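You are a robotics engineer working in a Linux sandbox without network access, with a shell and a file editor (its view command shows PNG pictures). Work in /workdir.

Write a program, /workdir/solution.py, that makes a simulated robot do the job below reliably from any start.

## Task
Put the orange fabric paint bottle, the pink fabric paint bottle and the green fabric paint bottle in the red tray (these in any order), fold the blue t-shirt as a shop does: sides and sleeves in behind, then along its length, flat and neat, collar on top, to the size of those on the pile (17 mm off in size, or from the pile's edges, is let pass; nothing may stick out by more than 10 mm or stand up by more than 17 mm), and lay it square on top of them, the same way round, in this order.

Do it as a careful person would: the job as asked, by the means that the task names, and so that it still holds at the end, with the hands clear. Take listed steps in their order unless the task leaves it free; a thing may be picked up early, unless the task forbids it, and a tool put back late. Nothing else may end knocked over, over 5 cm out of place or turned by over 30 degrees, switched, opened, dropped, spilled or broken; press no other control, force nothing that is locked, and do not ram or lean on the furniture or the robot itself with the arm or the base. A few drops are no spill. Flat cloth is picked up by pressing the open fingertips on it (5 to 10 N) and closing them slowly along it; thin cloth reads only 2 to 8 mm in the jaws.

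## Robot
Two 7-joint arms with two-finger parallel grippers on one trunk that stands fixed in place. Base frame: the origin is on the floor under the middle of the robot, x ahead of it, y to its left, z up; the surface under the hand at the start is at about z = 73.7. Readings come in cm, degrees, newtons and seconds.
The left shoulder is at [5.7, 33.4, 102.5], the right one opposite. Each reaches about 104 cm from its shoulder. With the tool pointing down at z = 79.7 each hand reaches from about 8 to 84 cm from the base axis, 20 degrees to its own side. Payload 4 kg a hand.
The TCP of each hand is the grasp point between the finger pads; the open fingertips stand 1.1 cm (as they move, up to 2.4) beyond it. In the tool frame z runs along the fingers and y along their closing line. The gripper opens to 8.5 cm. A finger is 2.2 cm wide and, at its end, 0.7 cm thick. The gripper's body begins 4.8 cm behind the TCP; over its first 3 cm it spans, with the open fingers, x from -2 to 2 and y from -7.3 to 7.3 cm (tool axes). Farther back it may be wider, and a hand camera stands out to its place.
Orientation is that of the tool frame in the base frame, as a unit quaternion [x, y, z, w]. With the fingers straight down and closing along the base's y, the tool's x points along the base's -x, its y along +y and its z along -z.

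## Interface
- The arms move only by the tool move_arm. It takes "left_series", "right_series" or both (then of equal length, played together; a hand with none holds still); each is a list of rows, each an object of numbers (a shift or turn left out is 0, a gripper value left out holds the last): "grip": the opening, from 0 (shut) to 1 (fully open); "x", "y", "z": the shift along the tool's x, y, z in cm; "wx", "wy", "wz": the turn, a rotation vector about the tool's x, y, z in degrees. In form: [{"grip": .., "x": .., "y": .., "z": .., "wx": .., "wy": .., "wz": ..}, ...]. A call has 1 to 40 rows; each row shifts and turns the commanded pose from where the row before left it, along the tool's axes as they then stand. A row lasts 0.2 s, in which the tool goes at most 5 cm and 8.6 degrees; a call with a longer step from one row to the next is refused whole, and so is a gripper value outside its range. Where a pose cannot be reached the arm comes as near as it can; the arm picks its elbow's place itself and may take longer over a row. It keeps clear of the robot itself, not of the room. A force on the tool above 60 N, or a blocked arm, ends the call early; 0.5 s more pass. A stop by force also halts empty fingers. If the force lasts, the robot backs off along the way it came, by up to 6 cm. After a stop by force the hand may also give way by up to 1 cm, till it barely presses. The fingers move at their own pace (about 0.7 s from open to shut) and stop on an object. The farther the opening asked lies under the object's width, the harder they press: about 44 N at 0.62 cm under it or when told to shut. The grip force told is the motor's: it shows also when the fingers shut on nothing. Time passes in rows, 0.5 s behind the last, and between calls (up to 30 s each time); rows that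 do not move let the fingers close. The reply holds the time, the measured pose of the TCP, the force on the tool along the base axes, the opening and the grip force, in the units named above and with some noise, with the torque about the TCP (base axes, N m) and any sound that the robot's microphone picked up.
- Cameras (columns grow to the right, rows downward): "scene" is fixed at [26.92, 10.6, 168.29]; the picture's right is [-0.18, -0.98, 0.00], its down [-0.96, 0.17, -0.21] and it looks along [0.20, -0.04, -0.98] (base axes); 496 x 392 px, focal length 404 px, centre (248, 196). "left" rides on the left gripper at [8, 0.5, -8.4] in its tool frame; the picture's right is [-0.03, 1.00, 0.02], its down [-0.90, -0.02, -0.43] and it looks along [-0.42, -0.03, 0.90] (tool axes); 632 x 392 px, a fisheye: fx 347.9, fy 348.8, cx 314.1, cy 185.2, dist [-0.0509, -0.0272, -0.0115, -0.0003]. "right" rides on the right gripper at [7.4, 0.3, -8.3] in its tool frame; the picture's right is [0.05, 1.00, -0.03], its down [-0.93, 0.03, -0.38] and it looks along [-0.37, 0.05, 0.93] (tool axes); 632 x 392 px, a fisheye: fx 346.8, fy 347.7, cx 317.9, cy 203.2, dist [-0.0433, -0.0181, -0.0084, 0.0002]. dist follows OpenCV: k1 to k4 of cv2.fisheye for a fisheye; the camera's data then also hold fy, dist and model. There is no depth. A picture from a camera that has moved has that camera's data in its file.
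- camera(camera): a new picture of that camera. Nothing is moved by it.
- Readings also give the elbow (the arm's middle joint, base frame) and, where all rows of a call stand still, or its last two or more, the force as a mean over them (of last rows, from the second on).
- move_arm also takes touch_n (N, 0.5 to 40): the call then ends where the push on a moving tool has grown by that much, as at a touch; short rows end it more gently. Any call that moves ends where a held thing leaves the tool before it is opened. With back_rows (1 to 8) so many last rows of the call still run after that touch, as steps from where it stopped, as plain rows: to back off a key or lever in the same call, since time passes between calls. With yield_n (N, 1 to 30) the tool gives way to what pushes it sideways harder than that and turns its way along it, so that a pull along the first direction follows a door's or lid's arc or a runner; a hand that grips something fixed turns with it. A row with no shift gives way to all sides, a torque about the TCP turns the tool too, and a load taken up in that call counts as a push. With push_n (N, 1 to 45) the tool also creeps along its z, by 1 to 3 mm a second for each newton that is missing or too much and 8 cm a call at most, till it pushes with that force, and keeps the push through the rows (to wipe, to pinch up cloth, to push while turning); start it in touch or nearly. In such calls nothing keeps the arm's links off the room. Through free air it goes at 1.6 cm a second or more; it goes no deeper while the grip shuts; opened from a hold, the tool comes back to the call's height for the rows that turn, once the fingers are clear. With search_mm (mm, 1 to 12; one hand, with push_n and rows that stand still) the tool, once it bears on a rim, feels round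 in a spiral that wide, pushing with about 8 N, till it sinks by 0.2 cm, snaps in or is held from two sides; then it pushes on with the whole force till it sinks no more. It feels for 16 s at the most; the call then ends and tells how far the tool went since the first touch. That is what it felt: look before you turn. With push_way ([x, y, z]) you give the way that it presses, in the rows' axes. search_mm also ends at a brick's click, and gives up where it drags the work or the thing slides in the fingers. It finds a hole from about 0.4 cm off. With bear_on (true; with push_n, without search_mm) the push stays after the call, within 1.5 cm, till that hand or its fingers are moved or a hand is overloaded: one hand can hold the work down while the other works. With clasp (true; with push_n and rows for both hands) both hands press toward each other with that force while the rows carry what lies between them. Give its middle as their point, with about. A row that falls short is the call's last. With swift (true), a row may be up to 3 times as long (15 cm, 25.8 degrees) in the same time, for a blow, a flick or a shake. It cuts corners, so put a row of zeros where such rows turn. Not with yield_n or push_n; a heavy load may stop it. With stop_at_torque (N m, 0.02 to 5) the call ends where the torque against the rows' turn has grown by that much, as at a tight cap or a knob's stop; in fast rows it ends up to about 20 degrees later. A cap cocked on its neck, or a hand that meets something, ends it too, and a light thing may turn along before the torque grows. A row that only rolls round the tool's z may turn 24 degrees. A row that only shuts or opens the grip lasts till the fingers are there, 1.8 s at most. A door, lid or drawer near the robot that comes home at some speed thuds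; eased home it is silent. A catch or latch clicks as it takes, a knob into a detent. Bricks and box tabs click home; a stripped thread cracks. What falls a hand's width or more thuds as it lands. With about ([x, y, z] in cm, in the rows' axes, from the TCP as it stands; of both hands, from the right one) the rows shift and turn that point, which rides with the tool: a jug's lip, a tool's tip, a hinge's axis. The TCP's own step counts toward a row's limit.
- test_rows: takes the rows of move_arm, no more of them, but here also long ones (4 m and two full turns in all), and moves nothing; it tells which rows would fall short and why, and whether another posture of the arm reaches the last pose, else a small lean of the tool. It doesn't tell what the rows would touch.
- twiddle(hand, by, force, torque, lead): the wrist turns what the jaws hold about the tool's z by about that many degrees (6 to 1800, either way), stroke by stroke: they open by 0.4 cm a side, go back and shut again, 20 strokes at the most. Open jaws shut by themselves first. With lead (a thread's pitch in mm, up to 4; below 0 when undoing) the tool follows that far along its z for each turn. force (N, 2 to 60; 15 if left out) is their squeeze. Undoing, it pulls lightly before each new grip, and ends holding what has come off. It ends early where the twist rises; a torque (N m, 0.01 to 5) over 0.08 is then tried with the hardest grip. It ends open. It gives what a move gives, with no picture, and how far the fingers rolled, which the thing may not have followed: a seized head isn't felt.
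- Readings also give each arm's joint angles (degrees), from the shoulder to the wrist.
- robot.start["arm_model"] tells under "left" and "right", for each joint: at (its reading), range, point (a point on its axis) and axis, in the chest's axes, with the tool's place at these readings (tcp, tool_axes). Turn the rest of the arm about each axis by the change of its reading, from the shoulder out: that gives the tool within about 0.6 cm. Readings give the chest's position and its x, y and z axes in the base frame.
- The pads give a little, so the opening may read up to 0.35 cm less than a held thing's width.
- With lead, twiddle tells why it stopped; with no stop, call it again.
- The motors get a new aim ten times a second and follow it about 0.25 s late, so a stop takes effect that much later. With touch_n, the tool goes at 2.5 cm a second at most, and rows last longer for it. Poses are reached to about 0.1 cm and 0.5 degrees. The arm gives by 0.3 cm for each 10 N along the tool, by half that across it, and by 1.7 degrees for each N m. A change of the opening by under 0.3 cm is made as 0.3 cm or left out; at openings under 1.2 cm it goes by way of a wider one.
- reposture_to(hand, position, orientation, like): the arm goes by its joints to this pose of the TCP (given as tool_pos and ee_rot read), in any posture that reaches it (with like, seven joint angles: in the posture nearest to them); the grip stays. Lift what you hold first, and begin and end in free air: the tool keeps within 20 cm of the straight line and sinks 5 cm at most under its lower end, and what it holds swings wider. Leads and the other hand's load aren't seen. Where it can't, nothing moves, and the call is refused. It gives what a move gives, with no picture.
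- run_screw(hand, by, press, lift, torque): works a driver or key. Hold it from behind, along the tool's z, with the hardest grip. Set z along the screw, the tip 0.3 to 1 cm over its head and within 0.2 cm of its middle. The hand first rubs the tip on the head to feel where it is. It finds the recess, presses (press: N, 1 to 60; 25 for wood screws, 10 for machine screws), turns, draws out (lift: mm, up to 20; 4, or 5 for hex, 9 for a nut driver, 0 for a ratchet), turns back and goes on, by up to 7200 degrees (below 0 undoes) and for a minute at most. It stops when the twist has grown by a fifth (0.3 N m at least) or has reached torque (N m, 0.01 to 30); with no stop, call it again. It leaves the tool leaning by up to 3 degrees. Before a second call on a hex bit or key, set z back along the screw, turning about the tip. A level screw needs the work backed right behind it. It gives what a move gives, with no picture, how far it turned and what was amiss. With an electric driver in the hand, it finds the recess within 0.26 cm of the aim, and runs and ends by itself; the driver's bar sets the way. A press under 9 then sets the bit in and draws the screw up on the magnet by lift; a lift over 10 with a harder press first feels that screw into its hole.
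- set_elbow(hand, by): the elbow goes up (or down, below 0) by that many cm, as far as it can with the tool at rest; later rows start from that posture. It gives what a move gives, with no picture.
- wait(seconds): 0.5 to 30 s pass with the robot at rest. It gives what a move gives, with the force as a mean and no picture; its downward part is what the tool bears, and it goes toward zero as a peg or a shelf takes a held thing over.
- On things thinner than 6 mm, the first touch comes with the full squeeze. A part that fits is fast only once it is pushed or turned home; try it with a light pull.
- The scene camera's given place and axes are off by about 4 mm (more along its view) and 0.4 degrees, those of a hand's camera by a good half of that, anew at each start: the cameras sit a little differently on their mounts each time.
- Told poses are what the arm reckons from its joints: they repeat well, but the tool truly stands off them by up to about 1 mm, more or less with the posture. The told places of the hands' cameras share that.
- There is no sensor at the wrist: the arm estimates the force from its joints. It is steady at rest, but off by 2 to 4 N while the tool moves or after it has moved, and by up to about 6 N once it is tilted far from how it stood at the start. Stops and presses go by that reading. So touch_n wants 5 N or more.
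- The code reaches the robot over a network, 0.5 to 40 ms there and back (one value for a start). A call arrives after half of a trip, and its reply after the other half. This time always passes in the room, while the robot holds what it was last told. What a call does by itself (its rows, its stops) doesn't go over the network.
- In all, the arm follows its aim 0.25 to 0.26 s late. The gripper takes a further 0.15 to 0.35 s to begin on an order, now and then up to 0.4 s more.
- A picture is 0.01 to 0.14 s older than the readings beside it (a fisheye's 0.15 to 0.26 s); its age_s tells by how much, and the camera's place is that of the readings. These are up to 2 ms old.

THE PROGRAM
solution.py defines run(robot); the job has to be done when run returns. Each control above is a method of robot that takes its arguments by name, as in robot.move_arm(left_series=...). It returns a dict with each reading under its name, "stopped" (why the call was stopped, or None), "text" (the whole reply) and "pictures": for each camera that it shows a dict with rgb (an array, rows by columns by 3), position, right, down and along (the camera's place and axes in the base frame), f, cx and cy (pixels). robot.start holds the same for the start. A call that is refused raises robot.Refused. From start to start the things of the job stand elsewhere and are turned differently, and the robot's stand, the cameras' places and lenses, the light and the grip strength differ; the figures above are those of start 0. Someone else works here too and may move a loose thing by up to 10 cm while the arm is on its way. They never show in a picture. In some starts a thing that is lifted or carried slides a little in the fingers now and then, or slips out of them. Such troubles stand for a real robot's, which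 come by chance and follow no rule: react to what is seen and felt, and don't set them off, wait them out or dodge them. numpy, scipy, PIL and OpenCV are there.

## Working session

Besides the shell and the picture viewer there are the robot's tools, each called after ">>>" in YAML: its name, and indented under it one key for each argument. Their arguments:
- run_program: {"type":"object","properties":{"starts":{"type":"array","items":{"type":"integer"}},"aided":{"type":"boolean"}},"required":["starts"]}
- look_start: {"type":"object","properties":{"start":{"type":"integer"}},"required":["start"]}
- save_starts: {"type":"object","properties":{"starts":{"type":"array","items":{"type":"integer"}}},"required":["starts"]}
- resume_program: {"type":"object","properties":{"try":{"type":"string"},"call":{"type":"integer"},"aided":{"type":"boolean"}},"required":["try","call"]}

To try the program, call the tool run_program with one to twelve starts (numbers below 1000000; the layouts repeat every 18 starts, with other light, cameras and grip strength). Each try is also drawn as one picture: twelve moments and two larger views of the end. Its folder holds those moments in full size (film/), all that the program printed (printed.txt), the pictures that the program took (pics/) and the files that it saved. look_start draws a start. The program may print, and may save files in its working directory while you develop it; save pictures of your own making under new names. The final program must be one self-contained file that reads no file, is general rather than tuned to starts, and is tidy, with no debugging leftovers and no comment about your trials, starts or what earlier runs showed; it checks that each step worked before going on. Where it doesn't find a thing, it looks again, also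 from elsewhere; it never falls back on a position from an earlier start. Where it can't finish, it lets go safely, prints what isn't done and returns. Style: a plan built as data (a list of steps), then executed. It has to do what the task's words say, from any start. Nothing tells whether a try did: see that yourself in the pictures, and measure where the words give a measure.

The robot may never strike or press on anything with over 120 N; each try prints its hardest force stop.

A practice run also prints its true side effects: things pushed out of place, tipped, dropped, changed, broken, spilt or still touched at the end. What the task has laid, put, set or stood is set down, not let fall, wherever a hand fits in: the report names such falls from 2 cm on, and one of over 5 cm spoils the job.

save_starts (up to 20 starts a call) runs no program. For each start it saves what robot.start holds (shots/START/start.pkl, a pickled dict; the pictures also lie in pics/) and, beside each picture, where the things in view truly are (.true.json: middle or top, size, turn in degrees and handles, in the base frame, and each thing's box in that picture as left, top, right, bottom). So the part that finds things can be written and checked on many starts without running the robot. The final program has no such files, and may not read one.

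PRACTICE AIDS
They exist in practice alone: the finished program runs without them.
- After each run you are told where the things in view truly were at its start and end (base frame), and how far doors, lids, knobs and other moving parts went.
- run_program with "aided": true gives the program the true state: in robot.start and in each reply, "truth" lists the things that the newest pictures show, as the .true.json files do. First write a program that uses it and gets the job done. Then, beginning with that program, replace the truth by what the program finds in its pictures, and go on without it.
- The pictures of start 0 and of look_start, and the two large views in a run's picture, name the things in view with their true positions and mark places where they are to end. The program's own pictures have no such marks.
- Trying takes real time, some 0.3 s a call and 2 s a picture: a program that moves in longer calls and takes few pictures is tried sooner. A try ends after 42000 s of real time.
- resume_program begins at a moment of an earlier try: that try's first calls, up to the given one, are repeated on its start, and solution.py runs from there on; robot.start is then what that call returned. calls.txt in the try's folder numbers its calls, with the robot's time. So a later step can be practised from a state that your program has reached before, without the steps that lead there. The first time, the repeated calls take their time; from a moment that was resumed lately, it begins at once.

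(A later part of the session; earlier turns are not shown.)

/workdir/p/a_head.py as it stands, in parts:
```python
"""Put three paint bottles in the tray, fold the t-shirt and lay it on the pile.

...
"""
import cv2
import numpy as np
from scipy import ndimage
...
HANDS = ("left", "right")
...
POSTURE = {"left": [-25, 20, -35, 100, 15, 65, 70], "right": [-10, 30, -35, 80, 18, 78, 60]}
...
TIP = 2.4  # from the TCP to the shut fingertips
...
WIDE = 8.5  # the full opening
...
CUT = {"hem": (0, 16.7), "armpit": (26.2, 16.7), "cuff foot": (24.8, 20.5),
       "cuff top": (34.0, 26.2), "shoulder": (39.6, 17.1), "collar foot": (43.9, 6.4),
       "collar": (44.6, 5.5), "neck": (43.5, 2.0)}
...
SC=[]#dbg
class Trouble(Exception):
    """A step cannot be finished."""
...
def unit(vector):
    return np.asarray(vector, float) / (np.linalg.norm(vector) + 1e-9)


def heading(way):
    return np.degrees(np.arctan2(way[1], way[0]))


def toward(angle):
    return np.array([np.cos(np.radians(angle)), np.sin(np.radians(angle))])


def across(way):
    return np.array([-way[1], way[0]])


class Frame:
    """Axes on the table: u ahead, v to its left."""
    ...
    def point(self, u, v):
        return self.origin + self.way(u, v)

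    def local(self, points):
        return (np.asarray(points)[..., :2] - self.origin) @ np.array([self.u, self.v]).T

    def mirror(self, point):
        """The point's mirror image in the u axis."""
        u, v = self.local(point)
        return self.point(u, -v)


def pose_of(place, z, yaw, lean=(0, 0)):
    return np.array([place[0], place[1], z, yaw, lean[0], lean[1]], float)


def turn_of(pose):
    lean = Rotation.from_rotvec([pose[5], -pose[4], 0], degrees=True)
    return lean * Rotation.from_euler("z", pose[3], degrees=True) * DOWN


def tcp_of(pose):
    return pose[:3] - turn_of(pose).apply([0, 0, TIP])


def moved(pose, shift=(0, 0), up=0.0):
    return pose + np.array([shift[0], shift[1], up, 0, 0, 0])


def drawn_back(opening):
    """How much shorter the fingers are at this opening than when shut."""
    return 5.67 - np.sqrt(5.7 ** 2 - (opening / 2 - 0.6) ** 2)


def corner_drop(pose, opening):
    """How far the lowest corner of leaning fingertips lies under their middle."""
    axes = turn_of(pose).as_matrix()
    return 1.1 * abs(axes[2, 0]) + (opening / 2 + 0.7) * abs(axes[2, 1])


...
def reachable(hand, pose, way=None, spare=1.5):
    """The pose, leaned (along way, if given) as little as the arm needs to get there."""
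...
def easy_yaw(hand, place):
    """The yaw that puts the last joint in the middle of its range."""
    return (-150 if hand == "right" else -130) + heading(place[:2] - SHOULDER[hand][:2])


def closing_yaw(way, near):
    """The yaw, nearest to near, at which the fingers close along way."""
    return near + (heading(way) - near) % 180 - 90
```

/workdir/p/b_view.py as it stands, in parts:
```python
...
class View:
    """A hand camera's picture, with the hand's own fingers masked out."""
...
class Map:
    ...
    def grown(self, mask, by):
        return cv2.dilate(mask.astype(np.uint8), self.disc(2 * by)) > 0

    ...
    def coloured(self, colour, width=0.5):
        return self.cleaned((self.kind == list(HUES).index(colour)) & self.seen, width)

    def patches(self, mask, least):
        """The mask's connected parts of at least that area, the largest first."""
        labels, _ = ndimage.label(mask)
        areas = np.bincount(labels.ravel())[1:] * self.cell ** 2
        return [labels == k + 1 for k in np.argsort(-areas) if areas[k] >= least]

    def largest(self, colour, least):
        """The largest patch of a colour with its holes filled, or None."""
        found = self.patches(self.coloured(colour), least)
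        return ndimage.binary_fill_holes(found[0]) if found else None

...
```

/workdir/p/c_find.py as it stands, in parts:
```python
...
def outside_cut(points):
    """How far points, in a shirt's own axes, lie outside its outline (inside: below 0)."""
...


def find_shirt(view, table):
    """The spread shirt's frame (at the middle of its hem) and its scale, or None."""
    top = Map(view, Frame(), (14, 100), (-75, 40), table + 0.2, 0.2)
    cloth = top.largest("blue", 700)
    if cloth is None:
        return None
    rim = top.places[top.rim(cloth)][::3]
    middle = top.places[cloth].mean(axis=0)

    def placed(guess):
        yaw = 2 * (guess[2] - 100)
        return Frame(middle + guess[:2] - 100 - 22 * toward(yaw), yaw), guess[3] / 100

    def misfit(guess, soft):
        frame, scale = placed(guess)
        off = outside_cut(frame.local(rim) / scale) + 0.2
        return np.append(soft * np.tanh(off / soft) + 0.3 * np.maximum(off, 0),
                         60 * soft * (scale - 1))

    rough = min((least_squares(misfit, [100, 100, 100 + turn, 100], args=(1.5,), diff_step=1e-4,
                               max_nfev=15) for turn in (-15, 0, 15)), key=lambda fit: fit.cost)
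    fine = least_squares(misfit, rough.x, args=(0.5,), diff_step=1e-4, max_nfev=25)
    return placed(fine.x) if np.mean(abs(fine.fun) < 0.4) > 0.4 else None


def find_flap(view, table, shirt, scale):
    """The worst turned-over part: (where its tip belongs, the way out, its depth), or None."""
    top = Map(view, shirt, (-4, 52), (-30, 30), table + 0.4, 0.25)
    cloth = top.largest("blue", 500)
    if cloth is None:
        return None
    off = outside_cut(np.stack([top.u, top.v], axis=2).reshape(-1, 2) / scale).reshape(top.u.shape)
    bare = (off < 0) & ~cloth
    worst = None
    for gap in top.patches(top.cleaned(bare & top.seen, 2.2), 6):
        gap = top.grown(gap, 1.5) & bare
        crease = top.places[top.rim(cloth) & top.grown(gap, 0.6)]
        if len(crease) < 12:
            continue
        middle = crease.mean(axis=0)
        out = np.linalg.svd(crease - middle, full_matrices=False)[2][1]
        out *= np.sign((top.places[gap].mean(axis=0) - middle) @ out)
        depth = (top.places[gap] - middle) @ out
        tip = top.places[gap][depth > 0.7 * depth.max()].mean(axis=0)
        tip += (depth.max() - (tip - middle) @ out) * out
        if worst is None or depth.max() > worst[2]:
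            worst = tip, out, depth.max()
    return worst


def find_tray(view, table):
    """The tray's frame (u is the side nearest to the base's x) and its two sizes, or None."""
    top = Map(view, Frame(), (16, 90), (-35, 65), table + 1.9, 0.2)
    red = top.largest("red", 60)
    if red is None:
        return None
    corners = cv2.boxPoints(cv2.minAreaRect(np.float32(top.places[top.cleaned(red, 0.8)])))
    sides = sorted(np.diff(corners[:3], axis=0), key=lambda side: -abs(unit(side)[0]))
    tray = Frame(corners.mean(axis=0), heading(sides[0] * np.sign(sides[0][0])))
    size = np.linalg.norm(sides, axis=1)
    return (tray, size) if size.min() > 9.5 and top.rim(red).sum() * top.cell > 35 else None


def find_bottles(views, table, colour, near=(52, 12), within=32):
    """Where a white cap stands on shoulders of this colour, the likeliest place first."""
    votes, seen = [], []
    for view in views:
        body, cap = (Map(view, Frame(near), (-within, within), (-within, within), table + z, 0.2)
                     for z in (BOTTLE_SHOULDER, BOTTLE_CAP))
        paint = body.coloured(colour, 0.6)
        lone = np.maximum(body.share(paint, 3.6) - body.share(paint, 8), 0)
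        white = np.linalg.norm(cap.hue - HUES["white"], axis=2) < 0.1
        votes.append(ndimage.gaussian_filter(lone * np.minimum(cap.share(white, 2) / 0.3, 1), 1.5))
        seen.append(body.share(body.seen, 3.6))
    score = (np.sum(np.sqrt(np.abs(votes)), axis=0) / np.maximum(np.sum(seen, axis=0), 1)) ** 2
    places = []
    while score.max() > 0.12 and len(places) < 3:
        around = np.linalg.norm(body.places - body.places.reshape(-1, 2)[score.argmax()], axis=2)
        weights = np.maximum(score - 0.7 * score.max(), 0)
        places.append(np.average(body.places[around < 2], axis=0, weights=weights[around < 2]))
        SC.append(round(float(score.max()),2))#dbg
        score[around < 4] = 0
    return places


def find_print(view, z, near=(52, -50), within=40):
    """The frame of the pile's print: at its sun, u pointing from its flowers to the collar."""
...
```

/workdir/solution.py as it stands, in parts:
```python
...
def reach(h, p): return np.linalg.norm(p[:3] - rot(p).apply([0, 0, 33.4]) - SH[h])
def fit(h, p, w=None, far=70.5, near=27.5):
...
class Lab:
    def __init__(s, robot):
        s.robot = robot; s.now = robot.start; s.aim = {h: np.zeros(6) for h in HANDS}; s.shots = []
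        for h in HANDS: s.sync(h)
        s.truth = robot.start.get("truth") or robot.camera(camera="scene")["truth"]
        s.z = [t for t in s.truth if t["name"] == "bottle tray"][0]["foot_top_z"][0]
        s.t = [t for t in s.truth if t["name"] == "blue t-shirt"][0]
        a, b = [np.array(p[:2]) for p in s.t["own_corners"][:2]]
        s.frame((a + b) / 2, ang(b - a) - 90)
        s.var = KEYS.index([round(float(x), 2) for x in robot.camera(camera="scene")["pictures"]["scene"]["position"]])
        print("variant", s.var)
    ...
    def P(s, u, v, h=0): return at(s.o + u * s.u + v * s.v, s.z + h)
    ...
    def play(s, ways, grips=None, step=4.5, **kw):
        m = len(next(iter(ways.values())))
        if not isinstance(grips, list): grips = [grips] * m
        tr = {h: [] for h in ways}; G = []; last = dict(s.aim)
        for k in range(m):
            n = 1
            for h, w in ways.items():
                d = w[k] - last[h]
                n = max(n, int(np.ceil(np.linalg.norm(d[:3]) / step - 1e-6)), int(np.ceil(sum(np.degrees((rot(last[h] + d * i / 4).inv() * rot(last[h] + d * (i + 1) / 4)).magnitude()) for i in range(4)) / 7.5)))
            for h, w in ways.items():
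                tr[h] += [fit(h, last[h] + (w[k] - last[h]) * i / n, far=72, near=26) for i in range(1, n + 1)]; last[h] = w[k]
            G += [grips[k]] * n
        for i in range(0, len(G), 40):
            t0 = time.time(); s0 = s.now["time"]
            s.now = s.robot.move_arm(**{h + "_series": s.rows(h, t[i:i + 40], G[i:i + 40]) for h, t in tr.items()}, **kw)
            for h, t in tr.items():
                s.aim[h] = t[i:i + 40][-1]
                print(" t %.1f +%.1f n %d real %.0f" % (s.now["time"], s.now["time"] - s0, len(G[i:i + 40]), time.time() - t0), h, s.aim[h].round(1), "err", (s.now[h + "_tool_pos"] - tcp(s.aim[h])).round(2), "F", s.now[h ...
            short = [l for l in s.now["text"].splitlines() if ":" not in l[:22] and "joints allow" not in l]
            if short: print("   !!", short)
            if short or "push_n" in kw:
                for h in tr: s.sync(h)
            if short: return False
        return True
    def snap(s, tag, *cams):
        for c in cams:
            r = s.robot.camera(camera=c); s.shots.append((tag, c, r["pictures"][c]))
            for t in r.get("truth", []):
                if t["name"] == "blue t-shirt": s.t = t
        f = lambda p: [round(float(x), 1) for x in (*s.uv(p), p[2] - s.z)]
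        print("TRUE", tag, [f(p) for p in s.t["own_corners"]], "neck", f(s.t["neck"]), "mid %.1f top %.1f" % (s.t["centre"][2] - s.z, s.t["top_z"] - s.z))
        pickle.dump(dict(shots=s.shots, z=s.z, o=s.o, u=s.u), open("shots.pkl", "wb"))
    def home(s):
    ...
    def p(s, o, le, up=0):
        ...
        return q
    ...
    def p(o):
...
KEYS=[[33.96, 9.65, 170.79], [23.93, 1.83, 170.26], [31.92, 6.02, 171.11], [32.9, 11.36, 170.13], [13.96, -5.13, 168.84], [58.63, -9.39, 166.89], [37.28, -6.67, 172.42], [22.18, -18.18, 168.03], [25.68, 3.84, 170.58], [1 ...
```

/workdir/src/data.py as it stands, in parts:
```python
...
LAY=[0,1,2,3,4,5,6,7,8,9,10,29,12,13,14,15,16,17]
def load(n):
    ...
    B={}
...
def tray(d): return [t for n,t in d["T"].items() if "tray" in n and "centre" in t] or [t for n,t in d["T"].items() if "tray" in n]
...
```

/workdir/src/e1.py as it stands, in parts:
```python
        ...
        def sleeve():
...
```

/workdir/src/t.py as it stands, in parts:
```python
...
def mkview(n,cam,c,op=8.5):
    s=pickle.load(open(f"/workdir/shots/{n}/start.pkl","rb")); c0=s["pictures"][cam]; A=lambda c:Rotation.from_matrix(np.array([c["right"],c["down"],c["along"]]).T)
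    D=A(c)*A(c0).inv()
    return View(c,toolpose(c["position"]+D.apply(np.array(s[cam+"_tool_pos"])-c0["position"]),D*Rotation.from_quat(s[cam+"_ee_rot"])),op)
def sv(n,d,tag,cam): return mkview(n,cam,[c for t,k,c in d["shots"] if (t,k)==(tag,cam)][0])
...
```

View /workdir/v/a.png

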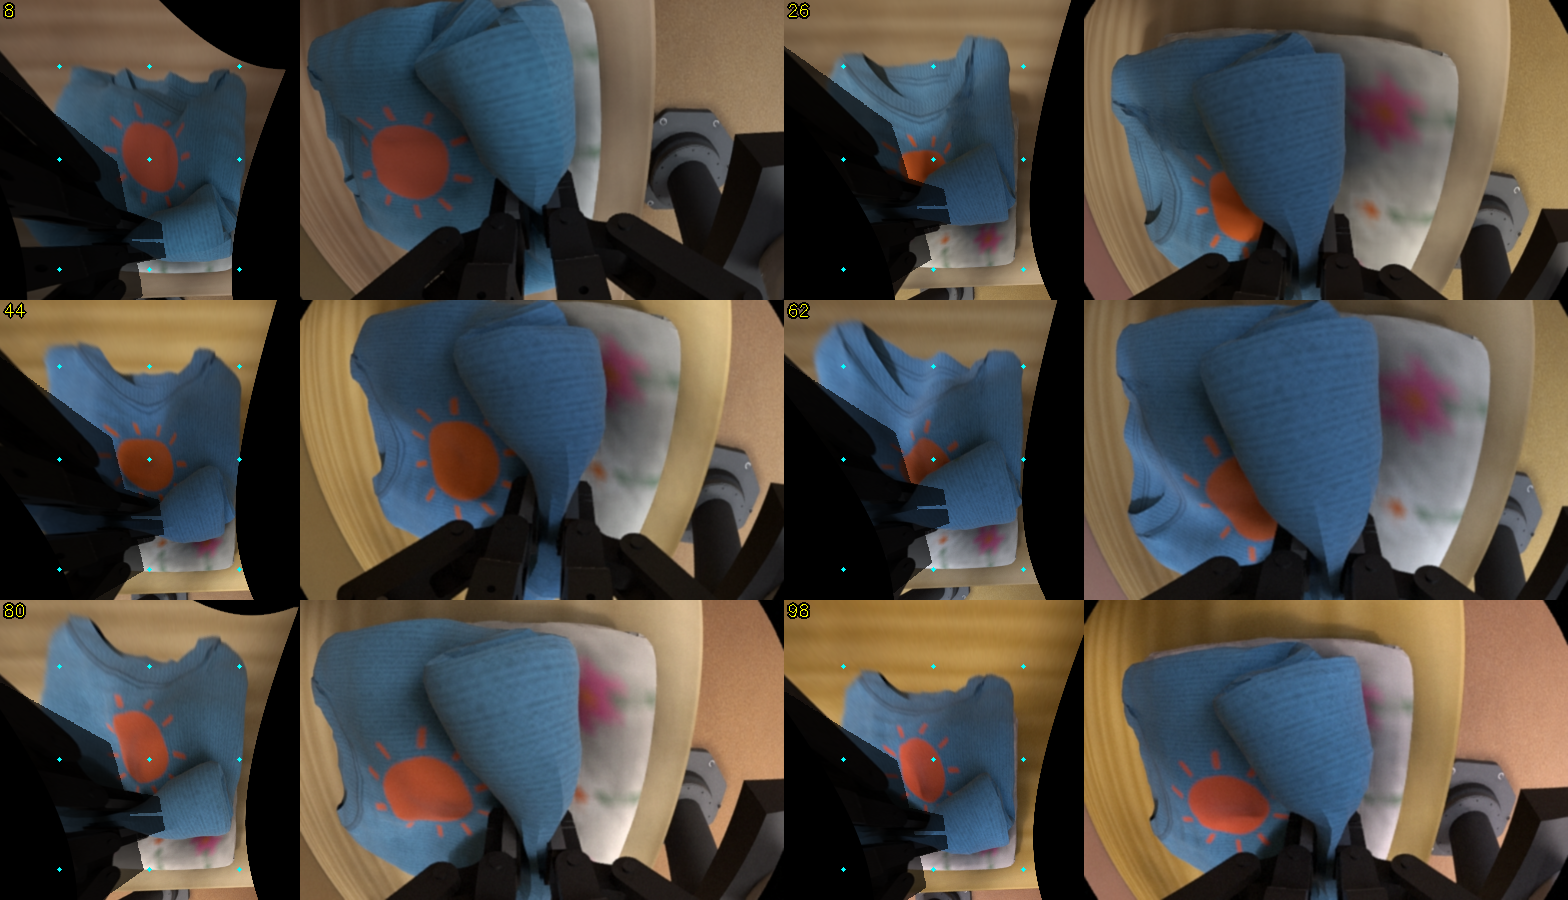

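```bash
cd /workdir/p && python3 - <<'E'
s=open('a_head.py').read()
s=s.replace('import cv2\n','import re\n\nimport cv2\n')
open('a_head.py','w').write(s)
s=open('c_find.py').read()
i=s.index("def find_shirt"); j=s.index("def find_flap")
s=s[:i]+'''def find_shirt(view, table, scale=None):
    """The shirt's frame (at the middle of its hem) and its scale, or None."""
    top = Map(view, Frame(), (14, 100), (-75, 40), table + 0.2, 0.2)
    cloth = top.largest("blue", 700)
    if cloth is None:
        return None
    rim = top.places[top.rim(cloth)][::3]
    middle = top.places[cloth].mean(axis=0)

    def placed(guess):
        yaw = 2 * (guess[2] - 100)
        return Frame(middle + guess[:2] - 100 - 22 * toward(yaw), yaw), scale or guess[3] / 100

    def misfit(guess, soft):
        frame, size = placed(guess)
        off = outside_cut(frame.local(rim) / size) + 0.2
        return np.append(soft * np.tanh(off / soft) + 0.3 * np.maximum(off, 0),
                         0.6 * soft * (guess[3] - 100))

    rough = min((least_squares(misfit, [100, 100 + shift, 100 + turn, 100], args=(1.5,),
                               diff_step=1e-4, max_nfev=15)
                 for shift, turn in ((0, 0), (0, 15), (0, -15), (4, 0), (-4, 0))),
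                key=lambda fit: fit.cost)
    fine = least_squares(misfit, rough.x, args=(0.5,), diff_step=1e-4, max_nfev=25)
    return placed(fine.x) if np.mean(abs(fine.fun) < 0.4) > 0.3 else None


'''+s[j:]
i=s.index("def find_tray"); j=s.index("def find_bottles")
s=s[:i]+'''def cloth_points(view, frame, z):
    """All of the blue cloth, as points in the frame's axes."""
    top = Map(view, frame, (-22, 56), (-32, 32), z, 0.125)
    cloth = top.largest("blue", 60)
    if cloth is None:
        raise Trouble("the shirt is not where it was left")
    return top.u[cloth], top.v[cloth]


def find_cuff(view, table, shirt, side):
    """The top corner of a sleeve and the way in which the sleeve points, in the room."""
    u, v = cloth_points(view, shirt, table + 0.3)
    v = v * side
    corner = np.argmax(v + 0.1 * u)
    outs = v[corner] - np.arange(1, 5.1, 0.5)
    slope = np.polyfit(outs, [u[abs(v - out) < 0.2].max() for out in outs], 1)[0]
    return (shirt.point(u[corner], side * v[corner]),
            unit(shirt.way(np.clip(slope, -2.2, -0.3), side)))


def find_strip(view, frame, z):
    """The folded shirt: its frame (at the middle of its near end), its length and width."""
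    for _ in range(2):
        u, v = cloth_points(view, frame, z)
        cuts = np.linspace(u.min() + 3, u.max() - 4, 20)
        edges = np.array([np.percentile(v[abs(u - cut) < 0.3], [0, 100]) for cut in cuts])
        slope, shift = np.polyfit(cuts, edges.mean(axis=1), 1)
        spine = u[abs(v - shift - slope * u) < 1.2]
        frame = Frame(frame.point(spine.min(), shift + slope * spine.min()),
                      frame.yaw + np.degrees(np.arctan(slope)))
    return frame, np.ptp(spine), np.percentile(np.ptp(edges, axis=1), 80)


def find_tray(view, table):
    """The tray's frame (u is the side nearest to the base's x) and its two sizes, or None."""
    top = Map(view, Frame(), (16, 90), (-35, 65), table + 1.6, 0.2)
    parts = top.patches(top.coloured("red", 0.8), 4)
    if not parts:
        return None
    around = top.grown(parts[0], 7)
    red = np.any([part for part in parts if (part & around).any() and np.linalg.norm(
        np.median(top.hue[part], axis=0) - np.median(top.hue[parts[0]], axis=0)) < 0.07], axis=0)
    corners = cv2.boxPoints(cv2.minAreaRect(np.float32(top.places[red])))
    sides = sorted(np.diff(corners[:3], axis=0), key=lambda side: -abs(unit(side)[0]))
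    size = np.linalg.norm(sides, axis=1)
    if size.min() < 9.5 or size.max() > 20:
        return None
    return Frame(corners.mean(axis=0), heading(sides[0] * np.sign(sides[0][0]))), size


'''+s[j:].replace("score.max() > 0.12","score.max() > 0.07")+'''def find_pile(view, z, near):
    """The pile's frame (at the middle of its folded end), its length to the neck and width."""
    sun = find_print(view, z, near, 24)
    if sun is None:
        return None
    edges = []
    for turn, first, band in ((0, 8, (-1.5, 1.5)), (90, 6, (0, 8)), (180, 8, (-3, 3)),
                              (270, 6, (-8, 0))):
        top = Map(view, Frame(sun.origin, sun.yaw + turn), (first, first + 6), band, z - 0.5)
        profile = np.median(top.hue, axis=1)
        change = np.linalg.norm(profile - profile[:6].mean(axis=0), axis=1)
        edge = np.argmax(change > 0.5 * np.median(change[-15:]))
        if edge < 5 or top.seen[edge].mean() < 0.6:
            return None
        edges.append(top.u[edge, 0])
    neck, left, fold, right = edges
    return Frame(sun.point(-fold, (left - right) / 2), sun.yaw), neck + fold, left + right


'''
open('c_find.py','w').write(s)
E
cat > d_arms.py <<'E'
# ---------------------------------------------------------------- moving

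class Arms:
    """Moves the hands through poses in the room and keeps track of where they are aimed."""

    def __init__(self, robot):
        self.robot, self.told = robot, robot.start
        self.aim = {hand: np.zeros(6) for hand in HANDS}
        self.aim = {hand: self.measured(hand) for hand in HANDS}
        self.holding = False

    def measured(self, hand):
        turn = Rotation.from_quat(self.told[hand + "_ee_rot"])
        along = turn.apply([0, 0, 1])
        lean = unit(along[:2]) * heading([-along[2], np.linalg.norm(along[:2])])
        upright = Rotation.from_rotvec([lean[1], -lean[0], 0], degrees=True).inv() * turn
        yaw, last = heading(-upright.apply([1, 0, 0])), self.aim[hand][3]
        tip = np.array(self.told[hand + "_tool_pos"]) + TIP * along
        return pose_of(tip, tip[2], last + (yaw - last + 180) % 360 - 180, lean)

    def opening(self, hand):
        return self.told[hand + "_opening"]

    def view(self, hand):
        picture = self.robot.camera(camera=hand)["pictures"][hand]
        return View(picture, self.measured(hand), self.opening(hand))

    def rows(self, hand, steps):
        rows, last = [], self.aim[hand]
        for poses, grip in steps:
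            back = turn_of(last).inv()
            change = [*back.apply(tcp_of(poses[hand]) - tcp_of(last)),
                      *(back * turn_of(poses[hand])).as_rotvec(degrees=True)]
            rows.append(dict(zip(("x", "y", "z", "wx", "wy", "wz"), map(float, change))))
            if grip is not None:
                rows[-1]["grip"] = float(np.clip(grip / WIDE, 0, 1))
            last = poses[hand]
        return rows

    def divided(self, steps, pace):
        """The steps, cut into ones short enough for a row and kept within reach."""
        short, last = [], self.aim
        for poses, grip in steps:
            for count in range(1, 200):
                part = [{hand: reachable(hand, last[hand] + (pose - last[hand]) * k / count, spare=0)
                         for hand, pose in poses.items()} for k in range(1, count + 1)]
                if all(np.linalg.norm(tcp_of(b[hand]) - tcp_of(a[hand])) < pace + 0.01
                       and (turn_of(a[hand]).inv() * turn_of(b[hand])).magnitude() < 0.14
                       for a, b in zip([last] + part, part) for hand in poses):
                    break
            short += [(between, grip) for between in part]
            last = part[-1]
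        return short

    def play(self, paths, grip=None, pace=4.5, **options):
        """Take each hand through its list of poses; False if a touch or a slip ended that."""
        count = len(next(iter(paths.values())))
        grips = grip if isinstance(grip, list) else [grip] * count
        steps = [({hand: paths[hand][k] for hand in paths}, grips[k]) for k in range(count)]
        shortfalls = 0
        while steps:
            steps = self.divided(steps, pace)
            series = {hand + "_series": self.rows(hand, steps[:40]) for hand in paths}
            self.told = self.robot.move_arm(**series, **options)
            broken = re.search(r"(stopped in|as far as the arm can:) row (\d+)", self.told["text"])
            for hand in paths:
                self.follow(hand, steps[:40][-1][0][hand], broken or self.told["stopped"],
                            options.get("push_n"))
            slipped = "left the tool" in self.told["text"]
            if slipped and self.holding or self.told["stopped"] and not slipped:
                return False
            shortfalls += bool(broken)
            if shortfalls > 5:
                raise Trouble("the arm cannot reach far enough")
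            steps = steps[max(1, int(broken[2])) if broken else 40:]
        return True

    def follow(self, hand, wanted, cut_short, push):
        """Note where the hand is aimed after a call."""
        now = self.measured(hand)
        if push and not cut_short:
            along = turn_of(wanted).apply([0, 0, 1])
            crept = along * ((now - wanted)[:3] @ along + 0.03 * push)
            self.aim[hand] = moved(wanted, crept, crept[2])
        elif cut_short or (np.linalg.norm((now - wanted)[:3]) > 0.3
                           and np.linalg.norm(self.told[hand + "_force"]) < 7):
            self.aim[hand] = now
        else:
            self.aim[hand] = wanted

    def go(self, hand, *poses, **options):
        return self.play({hand: poses}, **options)

    def rise(self, hands, z, **options):
        """Lift the hands straight up to a height, if any is below it."""
        if min(self.aim[hand][2] for hand in hands) > z - 0.5:
            return True
        return self.play({hand: [moved(self.aim[hand], up=max(0, z - self.aim[hand][2]))]
                          for hand in hands}, **options)

    def settle(self, hand, pose):
        """Go to a pose in free air, with the arm in its usual posture."""
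        pose = reachable(hand, pose)
        like = np.array(POSTURE[hand], float)
        like[6] = pose[3] - easy_yaw(hand, pose)
        try:
            self.told = self.robot.reposture_to(
                hand=hand, position=tcp_of(pose).tolist(),
                orientation=turn_of(pose).as_quat().tolist(), like=like.tolist())
            self.aim[hand] = pose
            self.follow(hand, pose, self.told["stopped"], None)
        except self.robot.Refused:
            self.go(hand, pose)

    def look(self, hand, pose):
        """A picture from a pose, taken with the fingers wide open."""
        self.settle(hand, pose)
        if self.opening(hand) < WIDE - 0.5:
            self.go(hand, self.aim[hand], grip=WIDE)
        return self.view(hand)


E
cat > e_job.py <<'E'
# ---------------------------------------------------------------- the job

def distance_to_path(point, path):
    return min(np.linalg.norm(a + np.clip((point - a) @ unit(b - a), 0, np.linalg.norm(b - a))
                              * unit(b - a) - point) for a, b in zip(path, path[1:]))


def way_round(start, end, others):
    """The shortest path with one bend that keeps clear of the other bottles, or None."""
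    room = [min(6, np.linalg.norm(other - start) - 0.1, np.linalg.norm(other - end) - 0.1)
            for other in others]
    bends = sorted(((start + end) / 2 + (x, y) for x in range(-16, 17, 2) for y in range(-16, 17, 2)),
                   key=lambda bend: np.linalg.norm(bend - start) + np.linalg.norm(bend - end))
    for bend in bends:
        if all(distance_to_path(other, [start, bend, end]) > gap for other, gap in zip(others, room)):
            return [start, bend, end]
    return None


def roomiest_yaw(place, others, near):
    """The yaw, not far from near, at which the fingers keep farthest from other bottles."""
    def room(yaw):
        jaws = [place + 4 * toward(yaw + 90), place - 4 * toward(yaw + 90)]
        return min([6.0] + [distance_to_path(other, jaws) for other in others])
    return max(near + np.arange(-90, 91, 5), key=lambda yaw: room(yaw) - abs(yaw - near) / 150)


class Job:
    """What is known about the table, and the steps of the plan."""

    def __init__(self, robot):
        self.arms = Arms(robot)
        self.table = 74.0  # a rough height, until it has been felt
        self.shirt = self.scale = self.tray = self.tray_size = None
        self.pile = self.pile_length = self.pile_width = None
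        self.bottle_hand = "left"

    # ---- looking

    def search(self, what, hand, poses, find):
        """Look from one pose after another until find sees the thing."""
        self.arms.rise([hand], self.table + 15)
        for pose in poses:
            view = self.arms.look(hand, pose)
            found = find(view)
            if found is not None:
                return view, found
        raise Trouble(f"cannot see {what}")

    def over(self, place, height, yaw=-90.0):
        """The pose from which a hand's camera looks down on a place."""
        side = toward(yaw + 180)
        return pose_of(place - side, self.table + height, yaw, 15 * side)

    def around(self, place, height, yaw=-90.0):
        """That pose, and others from which to look again."""
        return [self.over(np.add(place, shift), height + up, yaw + turn) for shift, up, turn in
                (((0, 0), 0, 0), ((0, 0), 7, 60), ((0, 12), 7, 0), ((0, -12), 7, 0))]

    def park(self, hand):
        self.arms.rise([hand], self.table + 15)
        self.arms.settle(hand, pose_of((42, 40 if hand == "left" else -40), self.table + 27, -90))

    def see_shirt(self, scale=None):
        """Find the shirt by as much of its outline as lies flat; returns the view."""
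        middle = (52, -18) if self.shirt is None else self.shirt.point(22, 0)
        view, (self.shirt, self.scale) = self.search(
            "the blue shirt", "right", self.around(middle, 33),
            lambda view: find_shirt(view, self.table, scale))
        return view

    def view_shirt(self, u=22, height=32):
        self.arms.rise(["right"], self.table + 15)
        return self.arms.look("right", self.over(self.shirt.point(u, 0), height, self.shirt.yaw - 90))

    def see_pile(self):
        z = self.table + PILE_HEIGHT
        if self.pile is None:
            poses = [pose_of(place, self.table + 42, yaw) for place, yaw in
                     (((38, -57), -5), ((50, -57), -5), ((45, -72), -40), ((45, -45), -90))]
            middle = self.search("the pile", "right", poses, lambda view: find_print(view, z))[1].origin
        else:
            middle = self.pile.point(self.pile_length / 2, 0)
        _, (self.pile, self.pile_length, self.pile_width) = self.search(
            "the pile", "right", self.around(middle, 28), lambda view: find_pile(view, z, middle))

    def feel_table(self):
        """Find the table's height by a light touch on the middle of the shirt."""
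        arms = self.arms
        self.park("left")
        self.see_shirt()
        above = reachable("right", pose_of(self.shirt.point(28, 0), self.table + 3.5, -90))
        arms.go("right", moved(above, up=8), above, grip=0)
        for last in (False, True):
            if arms.go("right", moved(above, up=-7), pace=0.12 if last else 0.4, touch_n=5):
                raise Trouble("the table is not felt")
            touched = arms.measured("right")
            arms.go("right", moved(arms.aim["right"], up=15 if last else 0.8))
        self.table = touched[2] - corner_drop(touched, 0) - 0.15
        self.park("right")

    # ---- the bottles

    def see_bottles(self):
        """Find the tray, and for each colour the places where its bottle may stand."""
        arms = self.arms
        if self.bottle_hand == "left" and arms.view("left").washed_out:
            self.bottle_hand = "right"
        hand = self.bottle_hand
        middle = self.shirt.point(17, 28) if self.tray is None else self.tray.origin
        first, (self.tray, self.tray_size) = self.search(
            "the red tray", hand, self.around(middle - (4, 0), 28),
            lambda view: find_tray(view, self.table))
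        arms.go(hand, self.over(self.tray.origin - (14, 0), 28, -50))
        views = [first, arms.view(hand)]
        return {colour: find_bottles(views, self.table, colour) for colour in PAINTS}

    def in_tray(self, place):
        return np.all(abs(self.tray.local(place)) < self.tray_size / 2 - 1)

    def free_slot(self, others):
        """A place in the tray, rather away from the shirt, that is clear of the other bottles."""
        u, v = self.tray_size / 2 - 3.3
        slots = [self.tray.point(u, v), self.tray.point(-u, v), self.tray.point(-0.2 * u, -v),
                 self.tray.point(-u, -v), self.tray.point(u, -v)]
        return max(slots, key=lambda slot: min([5.0] + [np.linalg.norm(slot - other) for other in others]))

    def stow(self, colour):
        """Stand the bottle of this colour in the tray."""
        for _ in range(5):
            found = self.see_bottles()
            if found[colour] and self.in_tray(found[colour][0]):
                return
            others = [places[0] for name, places in found.items() if places and name != colour]
            for place in found[colour]:
                place = self.hover(colour, place, others)
                if place is not None:
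                    if self.take_bottle(place):
                        self.carry_bottle(others)
                    self.leave_bottle()
                    break
        raise Trouble(f"the {colour} bottle is not in the tray")

    def hover(self, colour, place, others):
        """Bring the open hand over a bottle until it is seen right below; None if it is not."""
        arms, hand = self.arms, self.bottle_hand
        for _ in range(4):
            yaw = roomiest_yaw(place, others, easy_yaw(hand, place) + 45)
            arms.go(hand, reachable(hand, pose_of(place, self.table + 13, yaw)), grip=WIDE)
            seen = find_bottles([arms.view(hand)], self.table, colour, place, 14)
            if not seen:
                return None
            if np.linalg.norm(seen[0] - place) < 2:
                return seen[0]
            place = seen[0]
        return None

    def take_bottle(self, place):
        """Close the fingers on a bottle's body, no harder than it takes."""
        arms, hand = self.arms, self.bottle_hand
        grasp = reachable(hand, pose_of(place, self.table + 3.7, arms.aim[hand][3]))
        arms.go(hand, moved(grasp, up=8), moved(grasp, up=7.5), grip=5.8)
        if not arms.go(hand, grasp, touch_n=8):
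            return False
        for opening in np.arange(4.3, 2.3, -0.32):
            arms.go(hand, grasp, grip=opening)
            if arms.told[hand + "_grasp_force"] > 12:
                arms.holding = True
                break
        return arms.holding

    def carry_bottle(self, others):
        """Carry the held bottle low over the rim and lower it until it stands in the tray."""
        arms, hand = self.arms, self.bottle_hand
        grasp = arms.aim[hand]
        slot = self.free_slot(others)
        yaw = roomiest_yaw(slot, others, (grasp[3] + easy_yaw(hand, slot)) / 2)
        path = way_round(grasp[:2], slot, others)
        lift = 3.6 if path else 12

        def upright(place, up, yaw):
            return pose_of(place, grasp[2] + up, yaw, Frame(yaw=yaw - grasp[3]).way(*grasp[4:]))

        path = path or [grasp[:2], slot]
        poses = [upright(place, lift, turn)
                 for place, turn in zip(path, np.linspace(grasp[3], yaw, len(path)))]
        if arms.go(hand, *poses, pace=2.5):
            arms.go(hand, upright(slot, -0.6, yaw), pace=0.3, touch_n=5)

    def leave_bottle(self):
        arms, hand = self.arms, self.bottle_hand
        arms.holding = False
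        arms.go(hand, arms.aim[hand], grip=5.2)
        arms.rise([hand], self.table + 15, pace=3)

    # ---- handling cloth

    def pinch(self, bites, opening):
        """Press the open fingertips on the cloth and shut the outer finger against the inner.

        bites gives for each hand the inner finger's place, the way out to the other finger,
        the lean and the yaw to keep near. Returns whether all hands hold cloth.
        """
        arms, starts = self.arms, {}
        for hand, (inner, out, lean, near) in bites.items():
            pose = pose_of(inner + out * opening / 2, self.table, closing_yaw(out, near), lean)
            pose = reachable(hand, pose, across(out))
            starts[hand] = moved(pose, up=corner_drop(pose, opening) + 0.15)
        arms.play({hand: [reachable(hand, moved(pose, up=14)),
                          *(moved(pose, up=up) for up in (7, 3, 1.2, 0.3, 0))]
                   for hand, pose in starts.items()}, opening)
        count = int(np.ceil(opening / 0.5))
        shares = np.array([0.2, *range(1, count + 1), count + 0.01]) / count
        arms.play({hand: [moved(pose, -bites[hand][1] * (opening / 2 - 0.15) * share) for share in shares]
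                   for hand, pose in starts.items()},
                  [opening * max(0, 1 - k / count) for k in range(1, count + 3)], push_n=7)
        arms.holding = all(arms.opening(hand) > 0.12 for hand in bites)
        if not arms.holding:
            self.let_go(list(bites), np.zeros(2), opening)
        return arms.holding

    def swing(self, ends, count, rise=0.65):
        """Carry what the hands hold along an arc to these poses."""
        paths = {}
        for hand, end in ends.items():
            start, paths[hand] = self.arms.aim[hand], []
            height = rise * np.linalg.norm((end - start)[:2]) / 2
            for share in np.arange(1, count + 1) / count:
                eased = 0.25 * (1 - np.cos(np.pi * share)) + 0.5 * share
                pose = start + (end - start) * np.repeat([eased, share], 3)
                paths[hand].append(reachable(hand, moved(pose, up=height * np.sin(np.pi * share)), spare=0.5))
        return self.arms.play(paths)

    def let_go(self, hands, away, opening=2.2, up=0.0):
        """Open a little and brush off over the edge that was held, so that it lies down."""
        arms = self.arms
        arms.holding = False
        arms.play({hand: [moved(arms.aim[hand], away * share, up * share + lift) for share, lift in
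                          ((0, 0), (0.3, 0), (0.65, 0), (1, 0), (1, 4.4), (1, 8.8))]
                   for hand in hands}, opening)

    def stroke(self, start, way, z):
        """Hold the cloth down with one fingertip while the other strokes it flat."""
        arms = self.arms
        pose = pose_of(start, z, closing_yaw(way, arms.aim["right"][3]), 1.5 * way)
        pose = reachable("right", pose, across(way))

        def spread(opening, up=0.0):
            return moved(pose, way * opening / 2, drawn_back(opening) + up)

        openings = [1.3, 1.3, 2.4, 3.5, 4.6, 5.7, 6.7, 7.6, WIDE, WIDE]
        arms.go("right", *(spread(1.3, up) for up in (7, 3, 1, 0)), grip=1.3)
        arms.go("right", *(spread(opening + 0.01 * k) for k, opening in enumerate([1.35] + openings[:-1])),
                grip=openings, push_n=5)
        arms.rise(["right"], self.table + 15)

    # ---- the shirt

    def smooth(self):
        """Brush open whatever part of the shirt lies turned over."""
        for _ in range(6):
            flap = find_flap(self.see_shirt(), self.table, self.shirt, self.scale)
            if flap is None:
                return
            self.brush(*flap)
        raise Trouble("the shirt does not lie flat")

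    def brush(self, tip, out, depth):
        start, end = tip - (2 * depth + 2) * out, tip + 1.5 * out
        yaw = closing_yaw(across(out), easy_yaw("right", start))
        low = self.table + 0.75 + drawn_back(2.5)
        poses = [reachable("right", pose_of(place, z, yaw), out) for place, z in
                 ((start, low + 13), (start, low), (end, low), (end, low + 13))]
        poses = [moved(pose, up=corner_drop(pose, 2.5)) for pose in poses]
        self.arms.go("right", poses[0], moved(poses[1], up=2), grip=2.5)
        self.arms.go("right", *poses[1:], pace=2)

    def crease(self, side, slack):
        """The line along which a side is folded in."""
        half = self.pile_width / 2 + slack
        return Frame(self.shirt.point(0, side * (half - 0.75)), self.shirt.yaw + side * 1.9)

    def fold_side(self, side):
        """Fold one side (1: left, -1: right) in by the corner of its hem, then its sleeve."""
        arms = self.arms
        view = self.see_shirt(self.scale)
        out = side * self.shirt.v
        for _ in range(4):
            u, v = cloth_points(view, self.shirt, self.table + 0.3)
            if (side * v)[u < 6].max() < self.pile_width / 2 + 2.5:
                return self.fold_sleeve(side, view)
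            inner = self.shirt.point(2, side * (self.scale * CUT["hem"][1] - 2.9))
            if self.pinch({"right": (inner, out, -5 * out, easy_yaw("right", inner))}, 3.3):
                held = arms.aim["right"]
                end = pose_of(self.crease(side, 0.5).mirror(held), self.table + 1.5, held[3], 20 * out)
                self.swing({"right": reachable("right", end)}, 8)
                self.let_go(["right"], -3 * out)
            view = self.view_shirt()
        raise Trouble("the hem's corner does not stay folded in")

    def fold_sleeve(self, side, view):
        arms, crease = self.arms, self.crease(side, 0.6)
        flat_top = self.shirt.point(*np.multiply(CUT["cuff top"], (self.scale, side * self.scale)))
        flat_out = unit(self.shirt.way(*np.subtract(CUT["cuff top"], CUT["shoulder"]) * (1, side)))
        top = crease.mirror(flat_top)
        way = crease.mirror(flat_top + flat_out) - top
        down = -side * across(way)
        end = top + 2.3 * down - 4.9 * way
        for _ in range(4):
            corner, out = find_cuff(view, self.table, self.shirt, side)
            if side * self.shirt.local(corner)[1] < self.pile_width / 2 + 6:
                return
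            inner = corner + 2.0 * side * across(out) - 4.75 * out
            if self.pinch({"right": (inner, out, (0, 0), easy_yaw("right", inner) + 25 * side)}, 3.3):
                yaw = closing_yaw(way, arms.aim["right"][3] - 80 * side)
                z = self.table + (1.5 if side > 0 else 1.9)
                self.swing({"right": reachable("right", pose_of(end, z, yaw, -10 * way))}, 13)
                self.let_go(["right"], 4 * way)
                self.stroke(end - 4.4 * way + 2.6 * down, way, self.table + 0.6)
            view = self.view_shirt()
        raise Trouble("the sleeve does not stay folded in")

    def fold_length(self):
        """Take the hem in both hands and lay it just short of the collar."""
        arms = self.arms
        sides = {"left": 1, "right": -1}
        for _ in range(4):
            strip, length, _ = find_strip(self.view_shirt(), self.shirt, self.table + 0.8)
            if length < self.pile_length + 5:
                return
            yaws = {"left": strip.yaw - 90, "right": strip.yaw - 270}
            arms.play({hand: [pose_of(strip.point(6, 20 * side), self.table + 20, yaws[hand])]
                       for hand, side in sides.items()})
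            if self.pinch({hand: (strip.point(3.3, 5.2 * side), -strip.u, strip.way(7, -6 * side), yaws[hand])
                           for hand, side in sides.items()}, 4.2):
                self.swing({hand: reachable(hand, pose_of(
                    strip.point(length - 3.6, 5.2 * side), self.table + 2.4, yaws[hand],
                    strip.way(0, -10 * side))) for hand, side in sides.items()}, 16, 0.6)
                self.let_go(HANDS, 4.5 * strip.u, 2.4, -0.4)
            arms.play({hand: [moved(arms.aim[hand], strip.way(-3, 8 * side), 8)]
                       for hand, side in sides.items()}, WIDE)
            self.park("left")
        raise Trouble("the hem does not stay folded up")

    def take_packet(self, packet, yaw):
        """Pinch the folded end: one fingertip stays on the cloth, the other slides up to it."""
        arms, opening = self.arms, 8.0

        def closing(gap):
            tilt = min(7, np.degrees(np.arcsin(min(1, 0.85 / gap))))
            z = self.table + 0.8 + (0.5 - gap / 2) * np.sin(np.radians(tilt))
            return pose_of(packet.point(opening - 1.2 - gap / 2, 0), z, yaw, tilt * packet.u)

        arms.go("right", *(moved(closing(opening), up=up) for up in (14, 5, 2, 0.5, -drawn_back(opening))),
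                grip=opening)
        gaps = np.maximum(opening - 0.5 * np.arange(18), 0)
        arms.go("right", *(moved(closing(max(0.9, gap)), 0.005 * (k + 1) * packet.u,
                                 -0.2 * drawn_back(opening) - 0.8 * drawn_back(gap))
                           for k, gap in enumerate(gaps)), grip=list(np.maximum(gaps - 0.5, 0)), push_n=7)
        arms.holding = arms.opening("right") > 0.5
        if not arms.holding:
            self.let_go(["right"], np.zeros(2), opening)
        return arms.holding

    def lay_on_pile(self):
        """Lift the shirt by its folded end, turn it round and draw it out on the pile."""
        arms = self.arms
        self.see_pile()
        pile, top = self.pile, self.table + PILE_HEIGHT
        last_yaw = closing_yaw(pile.u, easy_yaw("right", pile.origin))
        for _ in range(3):
            packet, length, _ = find_strip(self.view_shirt(32, 26), self.shirt, self.table + 1.2)
            easy = easy_yaw("right", packet.origin)
            yaw = easy + (last_yaw + packet.yaw - pile.yaw - easy) % 360 - 180
            if self.take_packet(packet, yaw):
                break
        else:
            raise Trouble("the folded shirt cannot be picked up")
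        held, span = arms.aim["right"], length - 5.4
        lift = [pose_of(held[:2] + 10 * (1 - np.cos(turn)) * packet.u, held[2] + 17 * np.sin(turn), yaw,
                        held[4:] * np.cos(turn) ** 2) for turn in np.radians([8, 20, 35, 50, 70, 90])]
        foot = self.pile_length + 3
        path = [pose_of(pile.point(foot + 2, 0), top + span + 6, last_yaw),
                pose_of(pile.point(foot + 1.5, 0), top + span - 0.9, last_yaw)]
        for share in np.arange(1, 13) / 12:
            drawn = (span + 3) * (np.sin(share * np.pi / 2) + share) / 2
            height = 1.5 + (span - 2.4) * (np.cos(share * np.pi / 2) + 1 - share) / 2
            path.append(pose_of(pile.point(foot - drawn, 0), top + height, last_yaw, 15 * share * pile.u))
        path = [reachable("right", pose, spare=0.5) for pose in path]
        if not (arms.go("right", *lift, moved(lift[-1], up=8), path[0])
                and arms.go("right", *path[1:], pace=3.5)):
            raise Trouble("the folded shirt slipped from the fingers")
        arms.view("right")#dbg
        self.release(path[-1])

    def release(self, end):
        arms, pile = self.arms, self.pile
        arms.holding = False
        openings = [2.0, 3.3, 4.6, 5.9, 7.2, WIDE, WIDE, WIDE]
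        arms.go("right", *(moved(end, -pile.u * (opening - 1) / 2, 0.5) for opening in [1.1, 1.2] + openings[:-2]),
                grip=openings)
        arms.view("right")#dbg
        arms.go("right", *(moved(end, -pile.u * (3.75 + back), up) for back, up in
                           ((0.5, 1.2), (3, 1.0), (6, 0.3), (8, 0.3), (8, 4), (8, 9))), pace=2)

    def view_pile(self):
        self.arms.rise(["right"], self.table + 15)
        return self.arms.look("right", self.over(self.pile.point(self.pile_length / 2, 0), 28))

    def pat(self):
        """Pat the corners of the folded end down."""
        arms, top = self.arms, self.table + PILE_HEIGHT
        laid, _, _ = find_strip(self.view_pile(), self.pile, top + 1.5)
        yaw = closing_yaw(laid.v, easy_yaw("right", laid.origin))
        for side in (1, -1):
            arms.go("right", *(pose_of(laid.point(u, 2.6 * side), top + height - drawn_back(WIDE), yaw)
                               for u, height in ((3, 7), (2.6, 3.5), (1.8, 1.5), (1.3, 0.8), (1.3, 0.8),
                                                 (1.3, 3), (1.3, 7))))
        laid, length, width = find_strip(self.view_pile(), self.pile, top + 1.5)
        print("laid", self.pile.local(laid.origin).round(1), round(laid.yaw - self.pile.yaw), round(length, 1), round(width, 1))#dbg

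    def withdraw(self):
        """Set down whatever is held, let go and take both hands clear."""
        arms = self.arms
        for hand in HANDS:
            if arms.holding and arms.opening(hand) < 5:
                arms.go(hand, moved(arms.aim[hand], up=self.table + 2 - arms.aim[hand][2]), touch_n=6)
                arms.go(hand, arms.aim[hand], grip=5.5)
        arms.holding = False
        for hand in HANDS:
            arms.rise([hand], self.table + 20)


PLAN = [
    ("find the table's height", Job.feel_table, ()),
    *((f"put the {colour} bottle in the tray", Job.stow, (colour,)) for colour in PAINTS),
    ("take the left hand clear", Job.park, ("left",)),
    ("measure the pile", Job.see_pile, ()),
    ("spread the shirt flat", Job.smooth, ()),
    ("fold in the left side and sleeve", Job.fold_side, (1,)),
    ("fold in the right side and sleeve", Job.fold_side, (-1,)),
    ("fold the shirt along its length", Job.fold_length, ()),
    ("lay the shirt on the pile", Job.lay_on_pile, ()),
    ("pat the shirt flat", Job.pat, ()),
]


def run(robot):
    job = Job(robot)
    for number, (_, step, arguments) in enumerate(PLAN):
        try:
            step(job, *arguments)
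        except (Trouble, robot.Refused) as trouble:
            print(f"Stopped: {trouble}. Not done:", "; ".join(name for name, _, _ in PLAN[number:]))
            break
    try:
        job.withdraw()
    except (Trouble, robot.Refused) as trouble:
        print(f"The hands may not be clear: {trouble}")
E
cat > ../src/dbg.py <<'E'

# ================= dev harness
import time, pickle, builtins, traceback, inspect
_log = open("log.txt", "w"); SHOTS = []; TRUTH = {}; JOB = []
def log(*a): builtins.print(*a, file=_log, flush=True)
def print(*a): builtins.print(*a); log("PRINT", *a)
np.set_printoptions(suppress=True, linewidth=200)
def _who(): return "/".join([f.function for f in inspect.stack(0) if isinstance(f.frame.f_locals.get("self"), Job) and f.function[0] != "<"][::-1])
def _dump():
    pickle.dump(SHOTS, open("shots.pkl", "wb"))
class Spy:
    def __init__(s, r): s.r = r; s.start = r.start; s.Refused = r.Refused
    def __getattr__(s, name):
        def call(**kw):
            try: r = getattr(s.r, name)(**kw)
            except s.r.Refused as e: log("   !! refused", name, e); raise
            j = JOB[-1]
            if name == "camera":
                h = kw["camera"]
                for t in r.get("truth", []): TRUTH[t["name"]] = t
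                pic = dict(r["pictures"][h]); pic["rgb"] = cv2.imencode(".png", np.array(pic["rgb"]).astype(np.uint8))[1]
                fr = lambda f: f and (f.origin, f.yaw)
                SHOTS.append(dict(who=_who(), cam=h, pic=pic, pose=j.arms.measured(h), op=j.arms.opening(h), truth=r.get("truth"), z=j.table, shirt=fr(j.shirt), pile=fr(j.pile), size=(j.pile_length, j.pile_width), t=r["time"]))
                t = TRUTH.get("blue t-shirt"); o = ""
                if t and j.shirt and "stow" not in _who():
                    F = j.pile if j.pile and np.linalg.norm(j.pile.point(10, 0) - t["centre"][:2]) < 14 else j.shirt
                    f = lambda p: [round(float(x), 1) for x in (*F.local(p), p[2] - j.table)]
                    o = "%s neck %s mid %.1f top %.1f" % ([f(p) for p in t["own_corners"]], f(t["neck"]), t["centre"][2] - j.table, t["top_z"] - j.table)
                log("SHOT", len(SHOTS) - 1, _who(), h, o)
            elif name != "test_rows":
                for h in HANDS:
                    if h + "_series" in kw or kw.get("hand") == h:
                        old = j.arms.told; j.arms.told = r; m = j.arms.measured(h); j.arms.told = old
                        log(" t %.1f" % r["time"], _who(), h[0], len(kw.get(h + "_series", [])), m.round(1), "F", r[h + "_force"], "open", r[h + "_opening"], r[h + "_grasp_force"], np.round(r[h + "_joint angles"]).astype(int), *[k for k in kw if k.endswith("_n")])
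                odd = [l for l in r["text"].splitlines() if (":" not in l[:22] and "joints allow" not in l) or "sound" in l]
                if odd or r["stopped"]: log("   !!", _who(), r["stopped"], odd)
            return r
        return call
_init = Job.__init__
def _i(self, robot): JOB.append(self); _init(self, robot)
Job.__init__ = _i
def _wrap(name):
    f = globals()[name]
    def g(*a, **k):
        SC.clear(); r = f(*a, **k)
        fmt = lambda x: "F(%.1f %.1f %.1f)" % (*x.origin, x.yaw) if isinstance(x, Frame) else "(" + " ".join(map(fmt, x)) + ")" if isinstance(x, (tuple, list)) else str(x if x is None else np.round(x, 2))
        log("  FOUND", name, *[x for x in a if isinstance(x, str)], fmt(r), *SC); return r
    globals()[name] = g
for _n in [n for n in list(globals()) if n.startswith("find_")]: _wrap(_n)
_run = run; VAR = 0
def setup(): pass
def run(robot):
    global VAR
    key = [round(float(x), 2) for x in robot.start["pictures"]["scene"]["position"]] if "scene" in robot.start.get("pictures", {}) else None
    VAR = KEYS.index(key) if key in KEYS else 0; log("variant", VAR); setup()
    try: _run(Spy(robot))
    except Exception: log("CRASH", traceback.format_exc()); raise
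    finally: log("TABLE", JOB[-1].table); _dump()
E
cat > ../src/mk.py <<'E'
import sys,pickle,glob,os
# mk.py final | mk.py EXPERIMENT|- starts...
src="".join(open(f).read() for f in sorted(glob.glob("/workdir/p/[a-e]_*.py")))
if sys.argv[1]=="final": src="".join(l for l in src.splitlines(True) if "#dbg" not in l)
else:
    keys=[[round(float(x),2) for x in pickle.load(open(f"/workdir/shots/{s}/start.pkl","rb"))["pictures"]["scene"]["position"]] for s in sys.argv[2:]]
    src+=open("/workdir/src/dbg.py").read()+(open("/workdir/src/"+sys.argv[1]+".py").read() if sys.argv[1]!="-" else "")+"\nKEYS=%r\n"%keys
open("/workdir/solution.py","w").write(src); compile(src,"s","exec")
E
cd ../src; python3 - <<'E'
from t import *
for n in LAY:
    d=load(n); P=d["T"]["folded white t-shirt"]; r=find_pile(sv(n,d,"d","right"),d["z"]+4,P["centre"][:2])
    print(n,r and (r[0].local(P["centre"]).round(1),round(r[1],1),round(r[2],1)),end="; ")
for n in (8,26,44,62):
    d=pickle.load(open(f"/workdir/runs/013_start{n}/shots.pkl","rb")); V=[(t,mkview(n,"right",c)) for t,k,c in d["shots"] if t in("side0","side1","done")]
    f,s=find_shirt(V[0][1],d["z"],1.0); c,o=find_cuff(V[0][1],d["z"],f,-1); print(n,f.origin.round(1),round(f.yaw,1),f.local(c).round(1),round(heading(o)-f.yaw))
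    for k in (1,2): r=find_strip(V[k][1],f,d["z"]+.4+.4*k); print("   ",f.local(r[0].origin).round(1),round(r[0].yaw,1),round(r[1],1),round(r[2],1))
E
```

```text
Traceback (most recent call last):
  File "<stdin>", line 1, in <module>
  File "/workdir/src/t.py", line 2, in <module>
    for f in sorted(glob.glob("/workdir/p/[a-e]_*.py")): exec(compile(open(f).read(),f,"exec"))
                                                         ~~~~^^^^^^^^^^^^^^^^^^^^^^^^^^^^^^^^^^
  File "/workdir/p/e_job.py", line 436, in <module>
    *((f"put the {colour} bottle in the tray", Job.stow, (colour,)) for colour in PAINTS),
                                                                                  ^^^^^^
NameError: name 'PAINTS' is not defined
```

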